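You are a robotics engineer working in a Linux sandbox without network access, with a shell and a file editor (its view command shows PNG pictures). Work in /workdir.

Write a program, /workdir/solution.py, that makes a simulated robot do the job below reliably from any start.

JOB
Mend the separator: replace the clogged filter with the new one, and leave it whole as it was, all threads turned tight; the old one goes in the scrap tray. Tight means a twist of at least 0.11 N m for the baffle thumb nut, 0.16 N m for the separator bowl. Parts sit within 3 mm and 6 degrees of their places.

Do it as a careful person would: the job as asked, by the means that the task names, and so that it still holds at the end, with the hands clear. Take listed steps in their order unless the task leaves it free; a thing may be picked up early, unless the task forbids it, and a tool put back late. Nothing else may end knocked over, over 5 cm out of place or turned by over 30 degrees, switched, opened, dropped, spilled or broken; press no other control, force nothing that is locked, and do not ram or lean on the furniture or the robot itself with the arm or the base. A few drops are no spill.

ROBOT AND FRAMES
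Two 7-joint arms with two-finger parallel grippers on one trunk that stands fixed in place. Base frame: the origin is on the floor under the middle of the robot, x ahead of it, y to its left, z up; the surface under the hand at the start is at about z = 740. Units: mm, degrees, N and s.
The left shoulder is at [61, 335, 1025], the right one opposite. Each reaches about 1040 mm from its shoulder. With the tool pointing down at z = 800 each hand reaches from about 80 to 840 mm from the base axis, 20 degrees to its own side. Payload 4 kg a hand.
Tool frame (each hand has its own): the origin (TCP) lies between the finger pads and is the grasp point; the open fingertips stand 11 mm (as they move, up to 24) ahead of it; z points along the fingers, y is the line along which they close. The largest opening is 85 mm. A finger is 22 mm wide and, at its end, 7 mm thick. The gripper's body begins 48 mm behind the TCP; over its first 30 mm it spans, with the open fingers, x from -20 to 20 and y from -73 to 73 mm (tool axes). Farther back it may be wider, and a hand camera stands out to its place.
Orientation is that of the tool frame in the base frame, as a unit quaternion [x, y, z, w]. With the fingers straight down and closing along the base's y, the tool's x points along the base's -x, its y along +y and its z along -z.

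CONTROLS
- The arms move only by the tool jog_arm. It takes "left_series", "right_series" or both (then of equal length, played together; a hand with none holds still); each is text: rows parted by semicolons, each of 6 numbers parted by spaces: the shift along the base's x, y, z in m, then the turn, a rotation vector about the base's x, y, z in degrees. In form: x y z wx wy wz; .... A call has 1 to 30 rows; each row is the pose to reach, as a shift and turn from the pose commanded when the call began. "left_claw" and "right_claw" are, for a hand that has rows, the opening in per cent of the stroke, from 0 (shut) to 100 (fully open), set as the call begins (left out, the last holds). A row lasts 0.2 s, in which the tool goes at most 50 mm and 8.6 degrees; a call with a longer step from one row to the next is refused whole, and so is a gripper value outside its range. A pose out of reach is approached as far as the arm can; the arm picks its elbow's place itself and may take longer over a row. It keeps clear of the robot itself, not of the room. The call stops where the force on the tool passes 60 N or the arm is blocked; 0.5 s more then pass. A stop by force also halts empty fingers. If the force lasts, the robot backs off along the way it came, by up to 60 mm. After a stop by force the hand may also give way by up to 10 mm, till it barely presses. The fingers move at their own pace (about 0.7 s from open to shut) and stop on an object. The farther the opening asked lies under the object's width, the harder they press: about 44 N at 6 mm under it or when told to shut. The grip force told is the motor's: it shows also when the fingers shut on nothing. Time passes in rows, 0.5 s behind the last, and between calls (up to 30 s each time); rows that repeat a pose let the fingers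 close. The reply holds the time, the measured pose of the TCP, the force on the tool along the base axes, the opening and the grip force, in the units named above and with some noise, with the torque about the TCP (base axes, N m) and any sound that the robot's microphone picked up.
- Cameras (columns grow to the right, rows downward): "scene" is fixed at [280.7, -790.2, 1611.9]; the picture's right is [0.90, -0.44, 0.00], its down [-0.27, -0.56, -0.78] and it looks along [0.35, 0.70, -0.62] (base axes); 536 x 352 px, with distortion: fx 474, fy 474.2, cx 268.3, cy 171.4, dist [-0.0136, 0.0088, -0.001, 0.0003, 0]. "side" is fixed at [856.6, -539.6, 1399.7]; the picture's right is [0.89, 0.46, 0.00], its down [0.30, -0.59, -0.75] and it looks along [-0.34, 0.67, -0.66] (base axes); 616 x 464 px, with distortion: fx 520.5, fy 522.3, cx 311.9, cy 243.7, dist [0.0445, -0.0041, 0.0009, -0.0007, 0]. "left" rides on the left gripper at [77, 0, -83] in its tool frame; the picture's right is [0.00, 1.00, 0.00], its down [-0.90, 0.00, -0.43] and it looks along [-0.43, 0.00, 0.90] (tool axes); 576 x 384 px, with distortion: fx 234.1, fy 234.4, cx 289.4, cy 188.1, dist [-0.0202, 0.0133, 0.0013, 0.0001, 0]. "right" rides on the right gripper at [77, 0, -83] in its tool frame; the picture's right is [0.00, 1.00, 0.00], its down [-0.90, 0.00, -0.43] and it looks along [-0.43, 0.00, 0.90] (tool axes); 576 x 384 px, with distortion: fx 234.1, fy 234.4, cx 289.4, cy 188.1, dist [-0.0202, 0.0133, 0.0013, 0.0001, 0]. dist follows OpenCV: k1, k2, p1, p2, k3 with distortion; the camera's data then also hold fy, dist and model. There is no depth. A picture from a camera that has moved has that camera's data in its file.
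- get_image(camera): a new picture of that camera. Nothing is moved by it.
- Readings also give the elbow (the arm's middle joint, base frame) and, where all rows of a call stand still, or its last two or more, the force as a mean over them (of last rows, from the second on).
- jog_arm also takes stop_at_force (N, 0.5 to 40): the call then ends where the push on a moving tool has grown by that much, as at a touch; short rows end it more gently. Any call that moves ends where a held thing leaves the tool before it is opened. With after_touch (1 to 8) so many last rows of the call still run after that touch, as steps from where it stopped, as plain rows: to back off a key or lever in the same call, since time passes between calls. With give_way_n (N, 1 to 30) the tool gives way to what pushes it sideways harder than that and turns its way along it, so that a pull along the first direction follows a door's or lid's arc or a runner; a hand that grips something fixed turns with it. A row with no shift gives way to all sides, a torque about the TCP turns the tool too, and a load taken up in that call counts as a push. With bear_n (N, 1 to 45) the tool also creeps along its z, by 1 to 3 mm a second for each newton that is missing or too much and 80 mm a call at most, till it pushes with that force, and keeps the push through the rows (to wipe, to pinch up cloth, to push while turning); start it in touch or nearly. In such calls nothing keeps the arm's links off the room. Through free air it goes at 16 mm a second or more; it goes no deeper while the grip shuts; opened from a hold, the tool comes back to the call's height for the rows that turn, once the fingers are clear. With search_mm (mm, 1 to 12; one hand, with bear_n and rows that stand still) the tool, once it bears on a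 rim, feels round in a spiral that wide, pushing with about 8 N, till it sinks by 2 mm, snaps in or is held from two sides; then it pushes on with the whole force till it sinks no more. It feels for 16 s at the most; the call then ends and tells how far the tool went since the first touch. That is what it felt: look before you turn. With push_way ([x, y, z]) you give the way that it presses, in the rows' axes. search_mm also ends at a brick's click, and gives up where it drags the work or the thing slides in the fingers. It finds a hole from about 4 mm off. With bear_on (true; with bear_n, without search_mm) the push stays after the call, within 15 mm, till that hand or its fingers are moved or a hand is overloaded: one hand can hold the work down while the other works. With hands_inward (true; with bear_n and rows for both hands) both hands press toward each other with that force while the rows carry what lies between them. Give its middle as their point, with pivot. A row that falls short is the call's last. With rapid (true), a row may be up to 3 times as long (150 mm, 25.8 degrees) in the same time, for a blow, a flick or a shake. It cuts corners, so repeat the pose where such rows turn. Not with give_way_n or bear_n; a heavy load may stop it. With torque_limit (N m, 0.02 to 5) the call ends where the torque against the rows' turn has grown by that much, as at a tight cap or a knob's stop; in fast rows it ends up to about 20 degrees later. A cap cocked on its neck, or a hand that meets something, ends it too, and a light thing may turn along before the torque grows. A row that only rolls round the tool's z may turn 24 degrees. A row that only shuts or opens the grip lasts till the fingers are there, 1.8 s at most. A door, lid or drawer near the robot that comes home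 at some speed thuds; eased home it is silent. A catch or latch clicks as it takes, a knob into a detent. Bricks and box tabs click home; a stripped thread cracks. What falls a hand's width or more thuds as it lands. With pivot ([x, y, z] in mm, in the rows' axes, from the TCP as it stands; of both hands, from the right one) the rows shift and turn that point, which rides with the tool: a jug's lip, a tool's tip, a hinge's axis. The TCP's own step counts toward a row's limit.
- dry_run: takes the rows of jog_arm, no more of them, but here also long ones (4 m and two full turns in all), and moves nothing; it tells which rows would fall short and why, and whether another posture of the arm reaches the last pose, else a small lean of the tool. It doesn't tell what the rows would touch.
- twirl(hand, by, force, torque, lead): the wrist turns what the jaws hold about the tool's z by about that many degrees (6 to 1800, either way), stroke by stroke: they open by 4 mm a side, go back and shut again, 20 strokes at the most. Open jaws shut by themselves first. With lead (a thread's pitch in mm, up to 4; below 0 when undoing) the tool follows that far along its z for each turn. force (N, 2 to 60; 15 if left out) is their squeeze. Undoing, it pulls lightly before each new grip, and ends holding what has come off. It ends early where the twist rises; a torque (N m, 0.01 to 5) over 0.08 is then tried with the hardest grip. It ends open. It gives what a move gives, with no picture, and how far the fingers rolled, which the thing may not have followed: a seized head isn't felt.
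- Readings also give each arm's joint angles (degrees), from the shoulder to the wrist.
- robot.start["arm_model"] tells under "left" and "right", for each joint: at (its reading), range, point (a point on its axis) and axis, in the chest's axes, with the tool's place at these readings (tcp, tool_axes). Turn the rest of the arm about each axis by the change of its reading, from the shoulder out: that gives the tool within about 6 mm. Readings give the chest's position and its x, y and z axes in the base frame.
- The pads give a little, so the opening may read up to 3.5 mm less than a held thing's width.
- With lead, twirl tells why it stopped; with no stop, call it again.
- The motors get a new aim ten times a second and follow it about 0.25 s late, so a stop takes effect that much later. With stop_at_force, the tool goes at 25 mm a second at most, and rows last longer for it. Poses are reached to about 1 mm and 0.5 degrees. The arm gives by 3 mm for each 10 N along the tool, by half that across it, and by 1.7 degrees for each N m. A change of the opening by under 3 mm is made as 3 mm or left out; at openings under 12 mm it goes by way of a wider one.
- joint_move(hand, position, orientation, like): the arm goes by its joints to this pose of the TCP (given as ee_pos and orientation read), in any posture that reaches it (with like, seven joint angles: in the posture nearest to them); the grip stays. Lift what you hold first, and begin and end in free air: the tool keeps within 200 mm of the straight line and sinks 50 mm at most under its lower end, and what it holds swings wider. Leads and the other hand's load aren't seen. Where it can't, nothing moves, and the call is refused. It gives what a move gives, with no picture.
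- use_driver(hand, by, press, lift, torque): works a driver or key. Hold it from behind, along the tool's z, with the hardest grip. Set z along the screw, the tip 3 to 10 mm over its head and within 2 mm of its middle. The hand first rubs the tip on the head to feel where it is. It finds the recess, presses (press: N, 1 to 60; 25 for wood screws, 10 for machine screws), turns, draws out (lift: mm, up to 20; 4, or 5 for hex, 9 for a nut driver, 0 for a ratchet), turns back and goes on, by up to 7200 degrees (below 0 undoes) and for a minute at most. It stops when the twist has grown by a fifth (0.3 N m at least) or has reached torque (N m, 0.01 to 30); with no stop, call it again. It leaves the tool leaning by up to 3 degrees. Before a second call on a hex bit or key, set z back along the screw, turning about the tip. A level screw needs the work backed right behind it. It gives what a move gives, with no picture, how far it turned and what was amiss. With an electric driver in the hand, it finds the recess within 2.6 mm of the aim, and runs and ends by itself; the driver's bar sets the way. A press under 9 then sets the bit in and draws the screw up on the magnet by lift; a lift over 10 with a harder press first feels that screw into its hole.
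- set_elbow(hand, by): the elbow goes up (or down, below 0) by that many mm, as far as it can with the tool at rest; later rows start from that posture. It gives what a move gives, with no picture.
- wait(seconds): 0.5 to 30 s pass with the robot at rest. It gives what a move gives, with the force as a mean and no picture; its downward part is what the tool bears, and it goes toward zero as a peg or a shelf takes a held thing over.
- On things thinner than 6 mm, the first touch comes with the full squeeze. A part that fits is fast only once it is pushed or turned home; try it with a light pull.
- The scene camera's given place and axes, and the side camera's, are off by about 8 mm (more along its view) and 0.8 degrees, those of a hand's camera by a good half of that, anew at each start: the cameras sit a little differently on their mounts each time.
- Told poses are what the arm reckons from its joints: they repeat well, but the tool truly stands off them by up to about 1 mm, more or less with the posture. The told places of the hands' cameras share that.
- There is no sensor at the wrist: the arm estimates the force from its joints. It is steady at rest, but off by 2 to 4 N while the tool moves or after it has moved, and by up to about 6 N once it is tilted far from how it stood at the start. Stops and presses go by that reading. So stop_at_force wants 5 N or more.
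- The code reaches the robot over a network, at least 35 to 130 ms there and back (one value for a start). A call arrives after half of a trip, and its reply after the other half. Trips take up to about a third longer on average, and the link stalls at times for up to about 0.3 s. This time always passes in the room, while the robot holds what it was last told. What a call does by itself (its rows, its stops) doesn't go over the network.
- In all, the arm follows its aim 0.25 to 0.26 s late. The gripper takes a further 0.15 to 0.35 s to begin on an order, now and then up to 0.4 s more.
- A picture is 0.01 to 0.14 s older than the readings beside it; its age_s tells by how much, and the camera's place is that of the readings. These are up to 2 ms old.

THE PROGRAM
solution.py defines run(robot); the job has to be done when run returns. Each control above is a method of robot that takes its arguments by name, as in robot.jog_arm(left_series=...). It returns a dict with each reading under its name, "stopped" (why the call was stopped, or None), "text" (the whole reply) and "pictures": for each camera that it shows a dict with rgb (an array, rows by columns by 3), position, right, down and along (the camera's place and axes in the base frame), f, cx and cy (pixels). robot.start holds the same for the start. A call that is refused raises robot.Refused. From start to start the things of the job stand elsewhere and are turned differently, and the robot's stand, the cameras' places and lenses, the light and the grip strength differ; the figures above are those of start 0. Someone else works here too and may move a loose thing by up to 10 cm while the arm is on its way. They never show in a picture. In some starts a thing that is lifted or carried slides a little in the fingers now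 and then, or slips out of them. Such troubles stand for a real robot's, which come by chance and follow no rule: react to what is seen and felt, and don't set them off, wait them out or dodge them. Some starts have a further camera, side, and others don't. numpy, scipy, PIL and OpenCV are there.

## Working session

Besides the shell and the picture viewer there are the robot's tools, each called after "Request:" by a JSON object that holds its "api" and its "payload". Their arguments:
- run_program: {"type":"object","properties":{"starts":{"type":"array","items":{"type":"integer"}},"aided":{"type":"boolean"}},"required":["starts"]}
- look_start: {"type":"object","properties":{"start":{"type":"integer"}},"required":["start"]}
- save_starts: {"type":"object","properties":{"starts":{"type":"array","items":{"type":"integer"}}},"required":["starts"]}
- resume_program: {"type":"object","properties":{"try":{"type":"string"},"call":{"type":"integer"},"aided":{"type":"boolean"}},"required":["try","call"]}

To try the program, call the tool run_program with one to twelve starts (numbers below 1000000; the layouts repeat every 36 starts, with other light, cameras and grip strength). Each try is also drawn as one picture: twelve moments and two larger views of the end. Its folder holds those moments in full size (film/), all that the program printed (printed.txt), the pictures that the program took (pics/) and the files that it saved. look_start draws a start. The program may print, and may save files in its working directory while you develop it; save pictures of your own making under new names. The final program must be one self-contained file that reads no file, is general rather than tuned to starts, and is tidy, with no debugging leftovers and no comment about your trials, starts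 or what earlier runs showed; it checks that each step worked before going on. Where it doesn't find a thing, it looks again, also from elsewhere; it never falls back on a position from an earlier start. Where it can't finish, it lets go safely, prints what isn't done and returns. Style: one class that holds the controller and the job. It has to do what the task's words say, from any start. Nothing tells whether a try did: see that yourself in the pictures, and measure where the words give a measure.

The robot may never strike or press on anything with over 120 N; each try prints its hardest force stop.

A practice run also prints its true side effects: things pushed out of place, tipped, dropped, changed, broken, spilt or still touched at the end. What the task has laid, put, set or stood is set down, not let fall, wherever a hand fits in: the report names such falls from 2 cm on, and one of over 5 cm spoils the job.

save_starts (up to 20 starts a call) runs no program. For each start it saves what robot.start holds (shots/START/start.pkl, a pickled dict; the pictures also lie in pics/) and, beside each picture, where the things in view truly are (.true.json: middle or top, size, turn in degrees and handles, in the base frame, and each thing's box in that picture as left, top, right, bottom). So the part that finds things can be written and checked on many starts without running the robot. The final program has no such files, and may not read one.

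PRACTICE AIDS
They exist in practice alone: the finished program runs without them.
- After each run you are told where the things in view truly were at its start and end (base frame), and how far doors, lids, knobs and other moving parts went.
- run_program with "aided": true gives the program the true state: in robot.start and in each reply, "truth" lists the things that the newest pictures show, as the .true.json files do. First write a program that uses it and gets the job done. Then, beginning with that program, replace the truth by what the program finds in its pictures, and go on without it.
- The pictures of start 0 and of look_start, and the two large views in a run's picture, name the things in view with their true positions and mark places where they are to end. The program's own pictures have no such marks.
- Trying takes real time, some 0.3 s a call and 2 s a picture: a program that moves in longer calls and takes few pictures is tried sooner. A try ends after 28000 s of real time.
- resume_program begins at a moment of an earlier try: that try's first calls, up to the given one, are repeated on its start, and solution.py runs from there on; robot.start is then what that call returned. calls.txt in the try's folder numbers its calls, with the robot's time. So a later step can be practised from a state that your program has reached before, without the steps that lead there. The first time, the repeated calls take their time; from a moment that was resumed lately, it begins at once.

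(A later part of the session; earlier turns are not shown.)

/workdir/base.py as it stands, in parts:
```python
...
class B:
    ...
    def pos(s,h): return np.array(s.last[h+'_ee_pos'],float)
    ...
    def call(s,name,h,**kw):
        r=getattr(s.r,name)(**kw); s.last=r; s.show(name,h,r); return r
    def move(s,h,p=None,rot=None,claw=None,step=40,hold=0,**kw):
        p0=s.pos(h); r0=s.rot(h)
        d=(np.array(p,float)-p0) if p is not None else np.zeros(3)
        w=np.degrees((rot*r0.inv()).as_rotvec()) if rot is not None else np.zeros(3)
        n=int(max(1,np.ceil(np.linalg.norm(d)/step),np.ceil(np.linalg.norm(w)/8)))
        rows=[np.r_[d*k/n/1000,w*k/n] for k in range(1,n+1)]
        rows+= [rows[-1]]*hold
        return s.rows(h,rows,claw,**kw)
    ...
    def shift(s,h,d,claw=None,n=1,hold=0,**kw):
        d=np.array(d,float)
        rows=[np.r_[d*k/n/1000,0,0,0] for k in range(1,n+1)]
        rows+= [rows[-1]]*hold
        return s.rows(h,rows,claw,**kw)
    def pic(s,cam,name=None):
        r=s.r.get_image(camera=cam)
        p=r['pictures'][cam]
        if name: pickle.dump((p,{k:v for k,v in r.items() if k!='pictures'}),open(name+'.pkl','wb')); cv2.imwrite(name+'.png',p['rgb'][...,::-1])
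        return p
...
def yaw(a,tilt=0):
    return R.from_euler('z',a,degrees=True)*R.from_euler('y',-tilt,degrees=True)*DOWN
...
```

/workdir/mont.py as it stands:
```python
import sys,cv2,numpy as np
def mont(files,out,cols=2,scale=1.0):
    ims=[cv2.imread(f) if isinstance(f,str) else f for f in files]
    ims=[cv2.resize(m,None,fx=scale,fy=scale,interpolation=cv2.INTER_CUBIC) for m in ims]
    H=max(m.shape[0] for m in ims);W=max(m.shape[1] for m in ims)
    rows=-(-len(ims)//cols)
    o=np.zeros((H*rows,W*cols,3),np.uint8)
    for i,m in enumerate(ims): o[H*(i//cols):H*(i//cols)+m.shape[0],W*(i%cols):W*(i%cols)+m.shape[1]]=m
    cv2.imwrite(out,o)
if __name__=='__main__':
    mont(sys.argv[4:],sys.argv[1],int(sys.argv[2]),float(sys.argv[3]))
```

View /tmp/a.png

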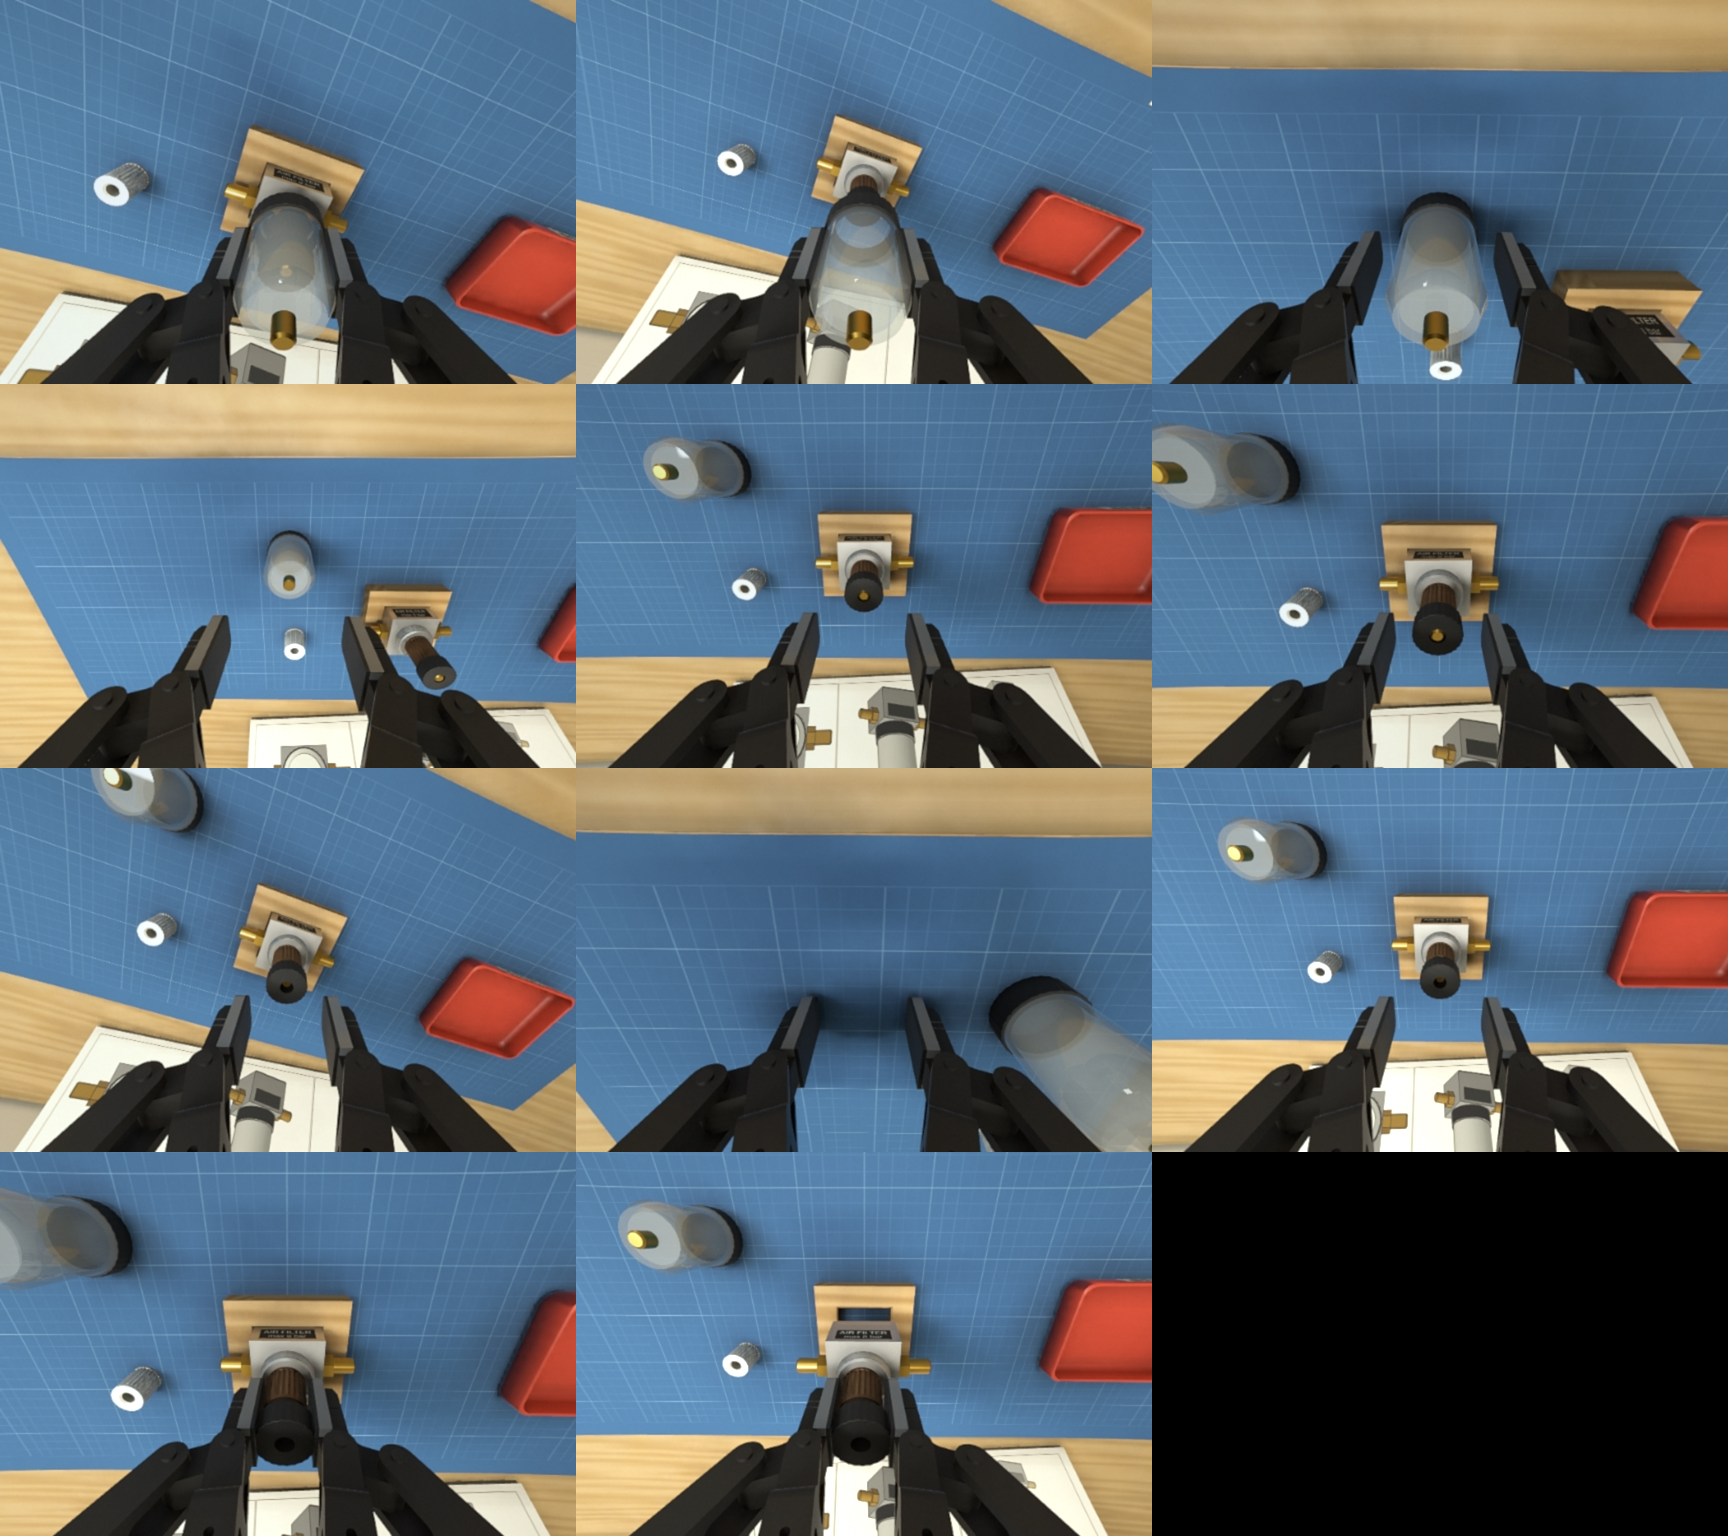

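```bash
cd /workdir; sed -n 20,36p runs/006_start0/calls.txt; cat > exp.py <<'E'
def run(robot):
    b=B(robot)
    h='right'
    S=np.array([665.,-50,0]); Z=lambda z:np.array([0,0,z])
    PB=np.array([590.,-170,0]); PN=np.array([590.,-260,0]); F=np.array([693.,-164,0]); T=np.array([665.,180,0])
    for i in range(4):
        r=b.call('twirl',h,hand=h,by=-1800,force=30,lead=-1.25); b.tr()
        if r['stopped']: break
    b.shift(h,[0,0,30],n=4); b.tr(); b.pic(h,'a1')
    b.move(h,PN+Z(885),yaw(0))
    b.move(h,PN+Z(790),yaw(0))
    b.shift(h,[0,0,-25],n=10,stop_at_force=6); b.tr()
    b.shift(h,[0,0,0],claw=55); b.pic(h,'a2')
    b.move(h,PN+Z(830),yaw(0)); b.pic(h,'a3')
    b.move(h,PN+Z(885),yaw(0))
    b.move(h,S+Z(885),yaw(0),claw=55); b.pic(h,'a4')
    b.settle(h,S+Z(825),yaw(0))
    b.shift(h,[0,0,0],claw=20); b.pic(h,'a5')
    b.shift(h,[0,0,45],n=4); b.tr(); b.pic(h,'a6')
    b.move(h,S+Z(890),yaw(0))
    b.move(h,T+Z(890)+[-30,-40,0],yaw(0))
    b.move(h,T+Z(800)+[-30,-40,0],yaw(0)); b.pic(h,'a7')
    b.move(h,T+Z(800),yaw(0,20)); b.pic(h,'a8')
    b.move(h,T+Z(890),yaw(0,20))
    b.move(h,S+Z(890),yaw(0))
E
cat base.py exp.py > solution.py
```

```text
20 136.1 s jog_arm
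21 136.2 s get_image
22 137.9 s jog_arm
23 138.8 s jog_arm
24 139.6 s jog_arm
25 140.5 s jog_arm
26 141.2 s jog_arm
27 141.3 s get_image
28 214.7 s twirl
29 214.8 s get_image
30 286.4 s twirl
31 286.5 s get_image
32 287.9 s jog_arm
33 288.0 s get_image
34 288.1 s get_image
35 290.1 s jog_arm
36 291.2 s jog_arm
```

```bash
cd /workdir; cat > exp.py <<'E'
def run(robot):
    b=B(robot)
    h='right'
    S=np.array([665.,-50,0]); Z=lambda z:np.array([0,0,z])
    PB=np.array([590.,-170,0]); PN=np.array([590.,-260,0]); F=np.array([693.,-164,0]); T=np.array([665.,180,0])
    for i in range(4):
        r=b.call('twirl',h,hand=h,by=-1800,force=30,lead=-1.25); b.tr()
        if r['stopped']: break
    b.shift(h,[0,0,30],n=4); b.tr(); b.pic(h,'a1')
    b.move(h,PN+Z(885),yaw(0))
    b.move(h,PN+Z(790),yaw(0))
    b.shift(h,[0,0,-25],n=10,stop_at_force=6); b.tr()
    b.shift(h,[0,0,0],claw=55); b.pic(h,'a2')
    b.move(h,PN+Z(830),yaw(0)); b.pic(h,'a3')
    b.move(h,PN+Z(885),yaw(0))
    b.move(h,S+Z(885),yaw(0),claw=55); b.pic(h,'a4')
    b.settle(h,S+Z(825),yaw(0))
    b.shift(h,[0,0,0],claw=20); b.pic(h,'a5')
    b.shift(h,[0,0,45],n=4); b.tr(); b.pic(h,'a6')
    P=np.array([570.,40,0])
    b.move(h,P+Z(870),yaw(0))
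    b.move(h,P+Z(790),yaw(0))
    b.shift(h,[0,0,-25],n=10,stop_at_force=6); b.tr()
    b.shift(h,[0,0,0],claw=55)
    b.move(h,P+Z(885),yaw(0)); b.pic(h,'a7')
    b.move(h,S+Z(885),yaw(0)); b.pic(h,'a8')
    b.move(h,S+Z(860),yaw(0)); b.pic(h,'a9')
    b.move(h,S+Z(860)+[-40,0,0],yaw(0,20)); b.pic(h,'a10')
    b.move(h,F+Z(865),yaw(0))
    b.settle(h,F+Z(779),yaw(0))
    b.shift(h,[0,0,0],claw=20); b.pic(h,'a11')
    b.move(h,F+Z(872),yaw(0))
    b.settle(h,S+Z(872),yaw(0)); b.pic(h,'a12'); b.tr()
E
cat base.py exp.py > solution.py
```

```text
(no output)
```

Request:
{"api": "resume_program", "payload": {"try": "006_start0", "call": 30, "aided": true}}

```text
start 0: the program ran to its end; ended at 399 s after 48 calls; force stops 0; side effects: none; picture: runs/007_start0/film.png
truly, at the start (base frame, mm): new filter middle [693.0, -164.0, 761.0], turned 58.0 degrees; baffle thumb nut middle [665.0, -50.0, 826.0], turned -90.0 degrees; separator bowl middle [665.0, -50.0, 820.0], turned -90.0 degrees; clogged filter middle [665.0, -50.0, 807.0], turned -90.0 degrees; trap scrap top [665.0, 180.0, 752.0], turned -90.0 degrees; scrap tray middle [665.0, 180.0, 759.0], turned -90.0 degrees; separator head middle [665.0, -50.0, 790.0], turned -90.0 degrees; separator project board middle [655.0, -50.0, 752.0], turned -90.0 degrees
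truly, at the end (base frame, mm): new filter middle [685.0, -116.0, 761.0], turned -38.0 degrees; baffle thumb nut middle [590.0, -259.0, 754.0], turned -108.0 degrees; separator bowl middle [589.0, -169.0, 783.0], turned -89.0 degrees; clogged filter middle [570.0, 40.0, 761.0], turned -90.0 degrees; trap scrap top [665.0, 180.0, 752.0], turned -90.0 degrees; separator head middle [665.0, -50.0, 790.0], turned -90.0 degrees; separator project board middle [655.0, -50.0, 752.0], turned -90.0 degrees; scrap tray middle [665.0, 180.0, 759.0], turned -90.0 degrees; separator leaflet middle [933.0, -10.0, 873.0], turned -86.0 degrees
ool got []
    TEXT: ["stopped in row 7 (right hand): the force on the tool changed by as much as was asked; the commanded pose now lies on the row's line, as far along as the tool got"]
   TRUTH [('new filter', [693.0, -164.0, 761.0], 58.0, 0), ('baffle thumb nut', [590.0, -259.0, 754.0], -108.0, 0), ('separator bowl', [589.0, -169.0, 783.0], -89.0, 0), ('clogged filter', [570.0, 40.0, 761.0], -90.0, 0)]
jog_arm t 383.9 pos [570.6, 39.8, 779.3] q [0.0, 1.0, 0.001, 0.0] F [0.6, 1.1, -0.2] T [-0.23, 0.1, 0.07] gap 46.7 0.1 j [24.0, 61.7, -28.4, 61.0, 27.9, 63.3, 128.3] stop None []
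jog_arm t 385.8 pos [569.9, 39.8, 884.1] q [0.001, 1.0, -0.002, 0.0] F [-1.8, 2.5, 0.3] T [-0.45, -0.22, 0.01] gap 46.7 0.0 j [24.2, 55.1, -30.3, 54.5, 25.5, 76.0, 130.5] stop None []
jog_arm t 388.1 pos [664.8, -49.7, 887.0] q [-0.001, 1.0, -0.001, 0.0] F [-1.8, 2.6, -0.5] T [-0.35, -0.22, 0.12] gap 46.7 0.0 j [16.1, 60.9, -30.0, 40.6, 26.2, 83.0, 144.8] stop None []
jog_arm t 389.1 pos [664.7, -49.8, 859.0] q [-0.001, 1.0, 0.002, 0.0] F [-1.0, 1.4, -0.3] T [-0.14, -0.13, 0.04] gap 46.7 0.1 j [15.4, 61.9, -29.9, 43.8, 26.4, 78.9, 144.2] stop None []
jog_arm t 390.5 pos [625.3, -50.5, 860.2] q [0.001, 0.985, -0.001, 0.175] F [-1.7, 0.7, -0.2] T [-0.12, -0.25, -0.1] gap 46.7 0.2 j [18.0, 44.9, -23.6, 83.2, 41.2, 43.9, 119.5] stop None []
jog_arm t 391.9 pos [693.1, -163.5, 865.3] q [0.002, 1.0, 0.001, -0.001] F [-0.8, 0.7, 0.0] T [-0.15, -0.12, 0.04] gap 46.7 0.0 j [3.7, 60.3, -32.6, 47.5, 28.4, 78.2, 152.2] stop None []
settled t 393.3 pos [692.9, -164.0, 779.0] q [-0.003, 1.0, 0.001, -0.002] F [-1.9, -0.2, -0.5] T [-0.02, -0.33, -0.05] gap 46.7 0.0 j [3.3, 65.7, -31.1, 52.6, 30.2, 68.5, 150.9] stop None []
jog_arm t 395.2 pos [692.9, -164.0, 779.0] q [-0.003, 1.0, 0.001, -0.002] F [-1.9, -0.4, -0.3] T [0.0, -0.31, -0.05] gap 22.1 25.9 j [3.3, 65.6, -31.1, 52.6, 30.2, 68.5, 150.9] stop None []
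jog_arm t 397.2 pos [692.5, -164.8, 870.3] q [0.001, 1.0, -0.002, 0.0] F [-1.0, 1.3, 0.2] T [-0.3, -0.11, -0.02] gap 22.1 25.1 j [3.9, 59.8, -32.3, 47.5, 28.3, 78.6, 152.3] stop None []
settled t 399.2 pos [665.0, -49.8, 871.8] q [0.001, 1.0, 0.002, 0.003] F [-1.3, -0.2, -0.7] T [0.07, -0.09, -0.08] gap 17.2 0.0 j [15.1, 61.4, -31.6, 43.0, 27.8, 80.4, 143.5] stop None []
   TRUTH [('new filter', [685.0, -116.0, 761.0], -38.0, 0), ('baffle thumb nut', [590.0, -259.0, 754.0], -108.0, 0), ('separator bowl', [589.0, -169.0, 783.0], -89.0, 0), ('clogged filter', [570.0, 40.0, 761.0], -90.0, 0)]
```

```bash
cd /workdir; d=$(ls -d runs/* | tail -1); echo $d; grep -v "^jog_arm.*stop None" $d/printed.txt | cut -c1-300 ; cd $d; tail -3 calls.txt; python3 ../../mont.py /tmp/a.png 3 1 a{1,2,3,4,5,6,7,8,9,10,11,12}.png
```

```text
runs/007_start0
twirl t 357.1 pos [664.8, -50.1, 859.8] q [-0.168, 0.986, -0.001, -0.002] F [-0.9, 0.7, -1.7] T [-0.15, -0.01, -0.08] gap 26.0 43.7 j [15.0, 62.7, -32.4, 42.7, 28.9, 80.4, 162.7] stop it has come off its thread and is still held []
    TEXT: ['fingers rolled: -720.0', 'strokes: 5', 'stopped: it has come off its thread and is still held']
   TRUTH [('new filter', [693.0, -164.0, 761.0], 58.0, 0), ('baffle thumb nut', [664.0, -50.0, 839.0], -71.0, 1), ('separator bowl', [589.0, -169.0, 783.0], -89.0, 0), ('clogged filter', [665.0, -50.0, 807.0], -90.0, 0)]
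   TRUTH [('new filter', [693.0, -164.0, 761.0], 58.0, 0), ('baffle thumb nut', [664.0, -50.0, 869.0], -71.0, 1), ('separator bowl', [589.0, -169.0, 783.0], -89.0, 0), ('clogged filter', [665.0, -50.0, 807.0], -90.0, 0)]
jog_arm t 364.1 pos [590.5, -258.9, 774.5] q [-0.002, 1.0, 0.002, 0.0] F [-0.6, 1.0, 1.0] T [-0.23, -0.11, 0.07] gap 25.5 44.1 j [-8.7, 52.1, -28.6, 86.1, 29.4, 49.4, 150.2] stop stopped in row 8 (right hand): the force on the tool changed by as much as was asked; the commanded pose now lies on the 
    TEXT: ["stopped in row 8 (right hand): the force on the tool changed by as much as was asked; the commanded pose now lies on the row's line, as far along as the tool got"]
   TRUTH [('new filter', [693.0, -164.0, 761.0], 58.0, 0), ('baffle thumb nut', [590.0, -259.0, 754.0], -109.0, 1), ('separator bowl', [589.0, -169.0, 783.0], -89.0, 0), ('clogged filter', [665.0, -50.0, 807.0], -90.0, 0)]
settled t 375.1 pos [665.3, -50.0, 825.3] q [-0.001, 1.0, -0.002, -0.002] F [-2.0, 0.8, -0.1] T [-0.1, -0.26, -0.03] gap 47.1 0.1 j [15.4, 64.2, -29.3, 45.3, 27.1, 75.9, 143.5] stop None []
   TRUTH [('new filter', [693.0, -164.0, 761.0], 58.0, 0), ('baffle thumb nut', [590.0, -259.0, 754.0], -108.0, 0), ('separator bowl', [589.0, -169.0, 783.0], -89.0, 0), ('clogged filter', [664.0, -50.0, 852.0], -90.0, 0)]
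jog_arm t 382.6 pos [570.5, 39.7, 779.3] q [0.0, 1.0, 0.001, 0.0] F [0.6, 0.9, -0.1] T [-0.2, 0.1, 0.07] gap 22.1 29.4 j [24.0, 61.7, -28.4, 61.0, 27.9, 63.3, 128.3] stop stopped in row 7 (right hand): the force on the tool changed by as much as was asked; the commanded pose now lies on the row's li
    TEXT: ["stopped in row 7 (right hand): the force on the tool changed by as much as was asked; the commanded pose now lies on the row's line, as far along as the tool got"]
   TRUTH [('new filter', [693.0, -164.0, 761.0], 58.0, 0), ('baffle thumb nut', [590.0, -259.0, 754.0], -108.0, 0), ('separator bowl', [589.0, -169.0, 783.0], -89.0, 0), ('clogged filter', [570.0, 40.0, 761.0], -90.0, 0)]
settled t 393.3 pos [692.9, -164.0, 779.0] q [-0.003, 1.0, 0.001, -0.002] F [-1.9, -0.2, -0.5] T [-0.02, -0.33, -0.05] gap 46.7 0.0 j [3.3, 65.7, -31.1, 52.6, 30.2, 68.5, 150.9] stop None []
settled t 399.2 pos [665.0, -49.8, 871.8] q [0.001, 1.0, 0.002, 0.003] F [-1.3, -0.2, -0.7] T [0.07, -0.09, -0.08] gap 17.2 0.0 j [15.1, 61.4, -31.6, 43.0, 27.8, 80.4, 143.5] stop None []
   TRUTH [('new filter', [685.0, -116.0, 761.0], -38.0, 0), ('baffle thumb nut', [590.0, -259.0, 754.0], -108.0, 0), ('separator bowl', [589.0, -169.0, 783.0], -89.0, 0), ('clogged filter', [570.0, 40.0, 761.0], -90.0, 0)]
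76 399.2 s jog_arm
77 399.3 s get_image
78 399.4 s get_image
```

View /tmp/a.png

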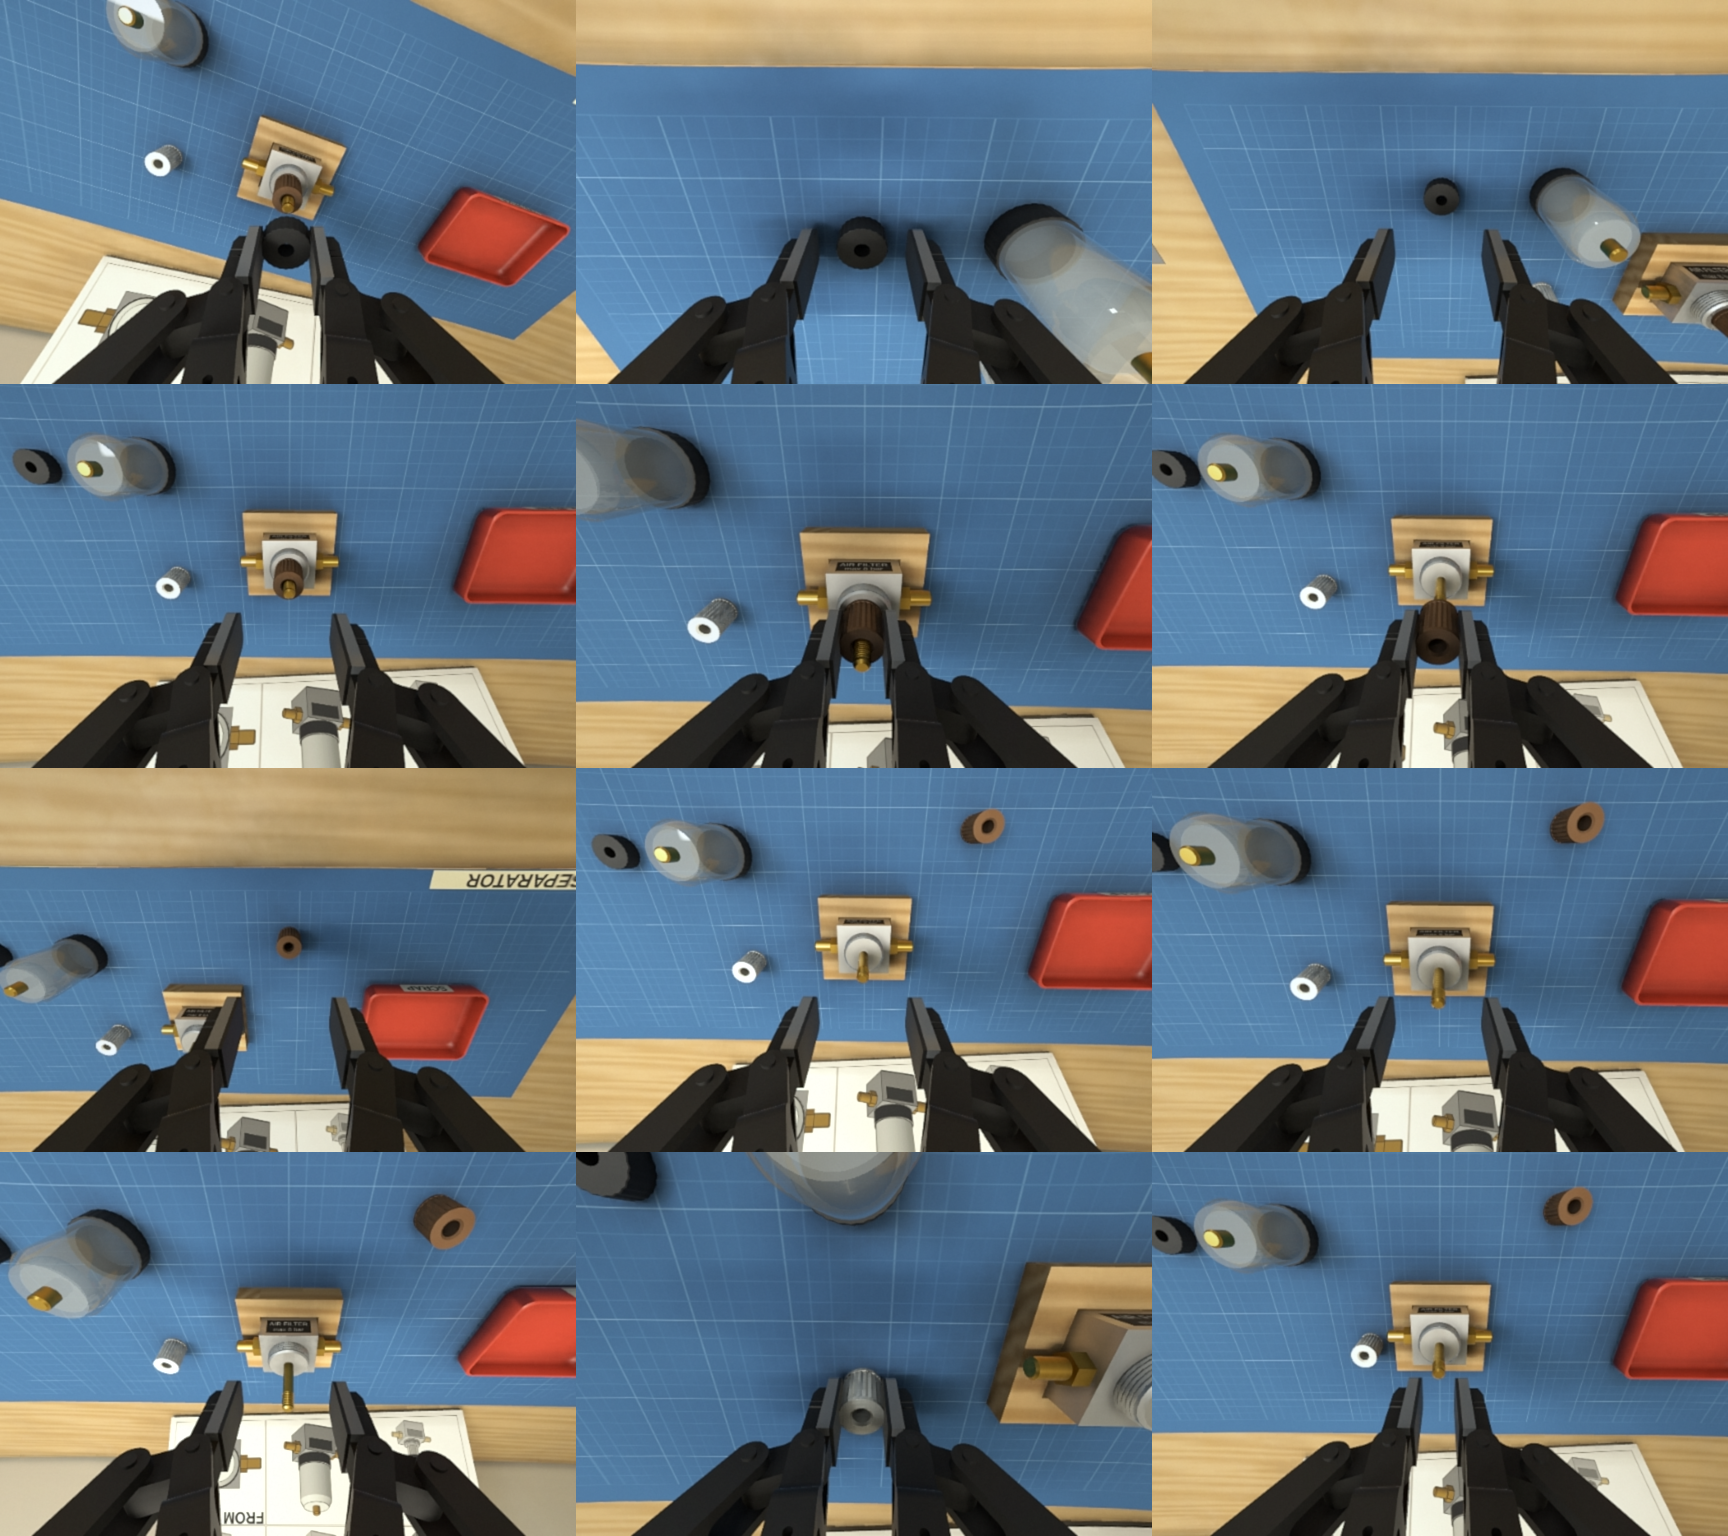

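```bash
cd /workdir; sed -n 64,78p runs/007_start0/calls.txt; cat > exp.py <<'E'
def run(robot):
    b=B(robot)
    h='right'
    S=np.array([665.,-50,0]); Z=lambda z:np.array([0,0,z])
    PB=np.array([590.,-170,0]); PN=np.array([590.,-260,0]); F=np.array([693.,-164,0]); T=np.array([665.,180,0])
    b.shift(h,[0,0,0],claw=0); b.pic(h,'a1')
    b.move(h,F+Z(872),yaw(0)); b.tr(); b.pic(h,'a2')
    b.move(h,S+Z(872),yaw(0)); b.tr(); b.pic(h,'a3')
    b.settle(h,S+Z(872),yaw(0)); b.pic(h,'a4'); b.tr()
E
cat base.py exp.py > solution.py
```

```text
64 388.1 s jog_arm
65 388.1 s get_image
66 389.1 s jog_arm
67 389.2 s get_image
68 390.5 s jog_arm
69 390.5 s get_image
70 391.9 s jog_arm
71 393.3 s jog_arm
72 395.2 s jog_arm
73 395.3 s get_image
74 397.2 s jog_arm
75 398.4 s jog_arm
76 399.2 s jog_arm
77 399.3 s get_image
78 399.4 s get_image
```

Request:
{"api": "resume_program", "payload": {"try": "007_start0", "call": 71, "aided": true}}

```text
start 0: the program ran to its end; ended at 349 s after 15 calls; force stops 0; side effects: trap head was pushed out of place; picture: runs/008_start0/film.png
truly, at the start (base frame, mm): new filter middle [693.0, -164.0, 761.0], turned 58.0 degrees; baffle thumb nut middle [665.0, -50.0, 826.0], turned -90.0 degrees; separator bowl middle [665.0, -50.0, 820.0], turned -90.0 degrees; clogged filter middle [665.0, -50.0, 807.0], turned -90.0 degrees; trap scrap top [665.0, 180.0, 752.0], turned -90.0 degrees; scrap tray middle [665.0, 180.0, 759.0], turned -90.0 degrees; separator head middle [665.0, -50.0, 790.0], turned -90.0 degrees; separator project board middle [655.0, -50.0, 752.0], turned -90.0 degrees
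truly, at the end (base frame, mm): new filter middle [693.0, -164.0, 761.0], turned 58.0 degrees; baffle thumb nut middle [596.0, -258.0, 832.0], turned 76.0 degrees; separator bowl middle [575.0, -173.0, 783.0], turned -91.0 degrees; clogged filter middle [597.0, -258.0, 807.0], turned -104.0 degrees; trap scrap top [665.0, 180.0, 752.0], turned -90.0 degrees; separator project board middle [655.0, -50.0, 752.0], turned -90.0 degrees; separator head middle [596.0, -258.0, 790.0], turned -108.0 degrees; scrap tray middle [665.0, 180.0, 759.0], turned -90.0 degrees; separator leaflet middle [933.0, -10.0, 873.0], turned -86.0 degrees
jog_arm t 341.9 pos [701.7, -163.3, 806.6] q [-0.005, 1.0, -0.002, 0.017] F [-0.3, 1.6, -0.5] T [-0.38, -0.04, 0.05] gap 0.0 31.3 j [4.1, 62.9, -29.2, 52.5, 28.7, 68.5, 151.7] stop None []
jog_arm t 343.0 pos [692.3, -163.2, 872.3] q [0.0, 1.0, 0.002, 0.002] F [0.6, 1.1, 0.4] T [-0.19, 0.09, -0.08] gap 0.0 31.7 j [4.3, 59.2, -30.6, 47.9, 26.4, 78.0, 153.1] stop None []
   TRUTH [('new filter', [693.0, -164.0, 761.0], 58.0, 0), ('baffle thumb nut', [596.0, -258.0, 832.0], 76.0, 0), ('separator bowl', [575.0, -173.0, 783.0], -91.0, 0), ('clogged filter', [597.0, -258.0, 807.0], -104.0, 0)]
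jog_arm t 344.4 pos [665.9, -51.3, 871.8] q [0.001, 1.0, -0.003, -0.001] F [-0.3, 0.3, -0.6] T [-0.17, -0.02, 0.03] gap 0.0 31.6 j [16.0, 61.6, -29.5, 41.8, 26.2, 81.2, 144.5] stop None []
   TRUTH [('new filter', [693.0, -164.0, 761.0], 58.0, 0), ('baffle thumb nut', [596.0, -258.0, 832.0], 76.0, 0), ('separator bowl', [575.0, -173.0, 783.0], -91.0, 0), ('clogged filter', [597.0, -258.0, 807.0], -104.0, 0)]
settled t 348.5 pos [664.6, -50.2, 871.7] q [0.0, 1.0, 0.0, -0.001] F [-0.8, -0.3, -0.2] T [-0.04, -0.06, -0.01] gap 0.0 31.3 j [15.8, 61.4, -29.7, 42.3, 26.1, 80.9, 144.4] stop None []
   TRUTH [('new filter', [693.0, -164.0, 761.0], 58.0, 0), ('baffle thumb nut', [596.0, -258.0, 832.0], 76.0, 0), ('separator bowl', [575.0, -173.0, 783.0], -91.0, 0), ('clogged filter', [597.0, -258.0, 807.0], -104.0, 0)]
```

```bash
cd /workdir; d=$(ls -d runs/* | tail -1); echo $d; cat $d/printed.txt | cut -c1-400 ; cd $d; tail -3 calls.txt; python3 ../../mont.py /tmp/a.png 2 1 a{1,2,3,4}.png
```

```text
runs/008_start0
jog_arm t 341.9 pos [701.7, -163.3, 806.6] q [-0.005, 1.0, -0.002, 0.017] F [-0.3, 1.6, -0.5] T [-0.38, -0.04, 0.05] gap 0.0 31.3 j [4.1, 62.9, -29.2, 52.5, 28.7, 68.5, 151.7] stop None []
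jog_arm t 343.0 pos [692.3, -163.2, 872.3] q [0.0, 1.0, 0.002, 0.002] F [0.6, 1.1, 0.4] T [-0.19, 0.09, -0.08] gap 0.0 31.7 j [4.3, 59.2, -30.6, 47.9, 26.4, 78.0, 153.1] stop None []
   TRUTH [('new filter', [693.0, -164.0, 761.0], 58.0, 0), ('baffle thumb nut', [596.0, -258.0, 832.0], 76.0, 0), ('separator bowl', [575.0, -173.0, 783.0], -91.0, 0), ('clogged filter', [597.0, -258.0, 807.0], -104.0, 0)]
jog_arm t 344.4 pos [665.9, -51.3, 871.8] q [0.001, 1.0, -0.003, -0.001] F [-0.3, 0.3, -0.6] T [-0.17, -0.02, 0.03] gap 0.0 31.6 j [16.0, 61.6, -29.5, 41.8, 26.2, 81.2, 144.5] stop None []
   TRUTH [('new filter', [693.0, -164.0, 761.0], 58.0, 0), ('baffle thumb nut', [596.0, -258.0, 832.0], 76.0, 0), ('separator bowl', [575.0, -173.0, 783.0], -91.0, 0), ('clogged filter', [597.0, -258.0, 807.0], -104.0, 0)]
settled t 348.5 pos [664.6, -50.2, 871.7] q [0.0, 1.0, 0.0, -0.001] F [-0.8, -0.3, -0.2] T [-0.04, -0.06, -0.01] gap 0.0 31.3 j [15.8, 61.4, -29.7, 42.3, 26.1, 80.9, 144.4] stop None []
   TRUTH [('new filter', [693.0, -164.0, 761.0], 58.0, 0), ('baffle thumb nut', [596.0, -258.0, 832.0], 76.0, 0), ('separator bowl', [575.0, -173.0, 783.0], -91.0, 0), ('clogged filter', [597.0, -258.0, 807.0], -104.0, 0)]
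84 348.5 s jog_arm
85 348.6 s get_image
86 348.7 s get_image
```

```bash
cd /workdir; cat >> base.py <<'E'
def _roll(s,h,a,dz=0,step=20,claw=None,hold=0,**kw):
    n=int(np.ceil(abs(a)/step))
    rows=[[0,0,dz*k/n/1000,0,0,-a*k/n] for k in range(1,n+1)]
    rows+=[rows[-1]]*hold
    return s.rows(h,rows,claw,**kw)
B.roll=_roll
def _grip(s,h,mm): return s.shift(h,[0,0,0],claw=mm/0.85)
B.grip=_grip
E
cat > exp.py <<'E'
def run(robot):
    b=B(robot)
    h='right'
    S=np.array([665.,-50,0]); Z=lambda z:np.array([0,0,z])
    PB=np.array([590.,-170,0]); PN=np.array([590.,-260,0]); F=np.array([693.,-164,0]); T=np.array([665.,180,0])
    def undo(z,w,lead,n):
        b.roll(h,300,step=23)
        for i in range(n):
            b.grip(h,w-6)
            b.roll(h,-300,dz=lead*300/360,step=23); b.tr()
            if i==n-1: break
            b.grip(h,w+10)
            b.roll(h,300,step=23)
    def put(P,z,op):
        b.move(h,P+Z(b.pos(h)[2]),yaw(0))
        b.move(h,P+Z(z+8),yaw(0))
        b.shift(h,[0,0,-16],n=8,stop_at_force=6); b.tr()
        b.grip(h,op)
        b.move(h,P+Z(885),yaw(0))
    b.move(h,S+Z(900),yaw(0),claw=70)
    b.settle(h,S+Z(821),yaw(0))
    undo(821,40,1.5,5)
    b.shift(h,[0,0,8],n=2); b.tr(); b.pic(h,'a1')
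    b.shift(h,[0,0,45],n=2); b.tr()
    put(PB,785,60)
    b.move(h,S+Z(885),yaw(0),claw=50)
    b.settle(h,S+Z(845),yaw(0))
    undo(845,26,1.25,8)
    b.shift(h,[0,0,8],n=2); b.tr(); b.pic(h,'a2')
    b.shift(h,[0,0,15],n=2); b.tr()
    put(PN,773,45)
    b.move(h,S+Z(885),yaw(0),claw=50)
    b.settle(h,S+Z(825),yaw(0))
    b.grip(h,0)
    b.shift(h,[0,0,45],n=4); b.tr()
    put(np.array([570.,40,0]),779,45)
    b.move(h,F+Z(865),yaw(0))
    b.settle(h,F+Z(779),yaw(0))
    b.grip(h,0)
    b.move(h,F+Z(872),yaw(0))
    b.move(h,S+Z(872),yaw(0)); b.pic(h,'a3'); b.tr()
E
cat base.py exp.py > solution.py
```

```text
(no output)
```

Request:
{"api": "run_program", "payload": {"starts": [0], "aided": true}}

```text
start 0: the program ran to its end; ended at 230 s after 121 calls; force stops 0; side effects: trap element is still touched; picture: runs/009_start0/film.png
truly, at the start (base frame, mm): new filter middle [693.0, -164.0, 761.0], turned 58.0 degrees; baffle thumb nut middle [665.0, -50.0, 826.0], turned -90.0 degrees; separator bowl middle [665.0, -50.0, 820.0], turned -90.0 degrees; clogged filter middle [665.0, -50.0, 807.0], turned -90.0 degrees; trap scrap top [665.0, 180.0, 752.0], turned -90.0 degrees; scrap tray middle [665.0, 180.0, 759.0], turned -90.0 degrees; separator head middle [665.0, -50.0, 790.0], turned -90.0 degrees; separator project board middle [655.0, -50.0, 752.0], turned -90.0 degrees
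truly, at the end (base frame, mm): new filter middle [666.0, -50.0, 853.0], turned 59.0 degrees; baffle thumb nut middle [590.0, -261.0, 754.0], turned 151.0 degrees; separator bowl middle [591.0, -169.0, 783.0], turned -29.0 degrees; clogged filter middle [570.0, 41.0, 761.0], turned -89.0 degrees; trap scrap top [665.0, 180.0, 752.0], turned -90.0 degrees; separator head middle [665.0, -50.0, 790.0], turned -89.0 degrees; separator project board middle [655.0, -50.0, 752.0], turned -90.0 degrees; scrap tray middle [665.0, 180.0, 759.0], turned -90.0 degrees; separator leaflet middle [933.0, -10.0, 873.0], turned -86.0 degrees
 63.2, -57.2, 55.3, 49.1, 81.9, 119.7] stop None []
jog_arm t 214.6 pos [570.0, 40.4, 786.6] q [-0.001, 1.0, 0.002, 0.003] F [0.5, 1.9, 0.3] T [-0.26, 0.13, 0.08] gap 22.1 43.8 j [15.8, 68.3, -53.8, 60.8, 51.9, 72.3, 116.8] stop None []
jog_arm t 216.6 pos [570.3, 40.8, 779.5] q [-0.001, 1.0, 0.002, 0.002] F [-0.6, 2.3, 0.9] T [-0.42, -0.06, 0.03] gap 22.1 43.7 j [15.9, 68.8, -53.4, 60.8, 52.0, 71.7, 116.8] stop stopped in row 7 (right hand): the force on the tool changed by as much as was asked; the commanded pose now lies on the row's line, as far along as the tool got []
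    TEXT: ["stopped in row 7 (right hand): the force on the tool changed by as much as was asked; the commanded pose now lies on the row's line, as far along as the tool got"]
   TRUTH [('new filter', [693.0, -164.0, 761.0], 58.0, 0), ('baffle thumb nut', [590.0, -261.0, 754.0], 151.0, 0), ('separator bowl', [591.0, -169.0, 783.0], -29.0, 0), ('clogged filter', [570.0, 41.0, 761.0], -89.0, 0)]
jog_arm t 218.1 pos [570.3, 40.9, 779.5] q [-0.001, 1.0, 0.002, 0.002] F [-0.4, 2.6, 0.6] T [-0.45, -0.05, 0.02] gap 44.9 0.1 j [15.9, 68.9, -53.4, 60.8, 52.0, 71.7, 116.8] stop None []
jog_arm t 219.3 pos [569.7, 39.8, 885.7] q [0.0, 1.0, 0.0, 0.0] F [-2.7, 1.8, -0.5] T [-0.32, -0.38, 0.02] gap 44.9 0.0 j [16.8, 61.5, -55.4, 54.3, 46.8, 82.7, 120.8] stop None []
jog_arm t 221.1 pos [693.0, -163.9, 864.0] q [-0.001, 1.0, 0.001, -0.003] F [0.0, 2.0, 0.7] T [-0.16, 0.03, -0.03] gap 44.9 0.1 j [-1.7, 66.0, -55.1, 46.8, 48.6, 84.3, 144.8] stop None []
settled t 225.5 pos [692.6, -164.1, 778.6] q [0.003, 1.0, -0.001, -0.003] F [-1.3, 0.1, 0.7] T [-0.12, -0.27, 0.02] gap 44.9 0.0 j [-2.8, 71.8, -54.1, 52.1, 52.4, 75.9, 141.1] stop None []
jog_arm t 227.4 pos [692.7, -163.9, 778.6] q [0.003, 1.0, -0.001, -0.003] F [-1.3, 0.1, 0.8] T [-0.11, -0.28, 0.01] gap 22.1 44.2 j [-2.8, 71.8, -54.1, 52.1, 52.4, 75.9, 141.2] stop None []
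jog_arm t 228.6 pos [692.9, -163.5, 872.9] q [-0.001, 1.0, 0.0, 0.0] F [0.1, 1.3, -1.1] T [-0.19, -0.04, -0.05] gap 22.1 44.2 j [-1.6, 65.3, -55.4, 46.5, 48.6, 85.0, 144.8] stop None []
jog_arm t 229.9 pos [665.4, -50.2, 871.3] q [-0.001, 1.0, 0.0, 0.0] F [0.3, 2.1, -0.4] T [-0.31, 0.11, 0.08] gap 22.1 44.5 j [10.1, 67.1, -55.6, 41.8, 49.5, 86.8, 136.5] stop None []
   TRUTH [('new filter', [666.0, -50.0, 853.0], 59.0, 0), ('baffle thumb nut', [590.0, -261.0, 754.0], 151.0, 0), ('separator bowl', [591.0, -169.0, 783.0], -29.0, 0), ('clogged filter', [570.0, 41.0, 761.0], -89.0, 0)]
```

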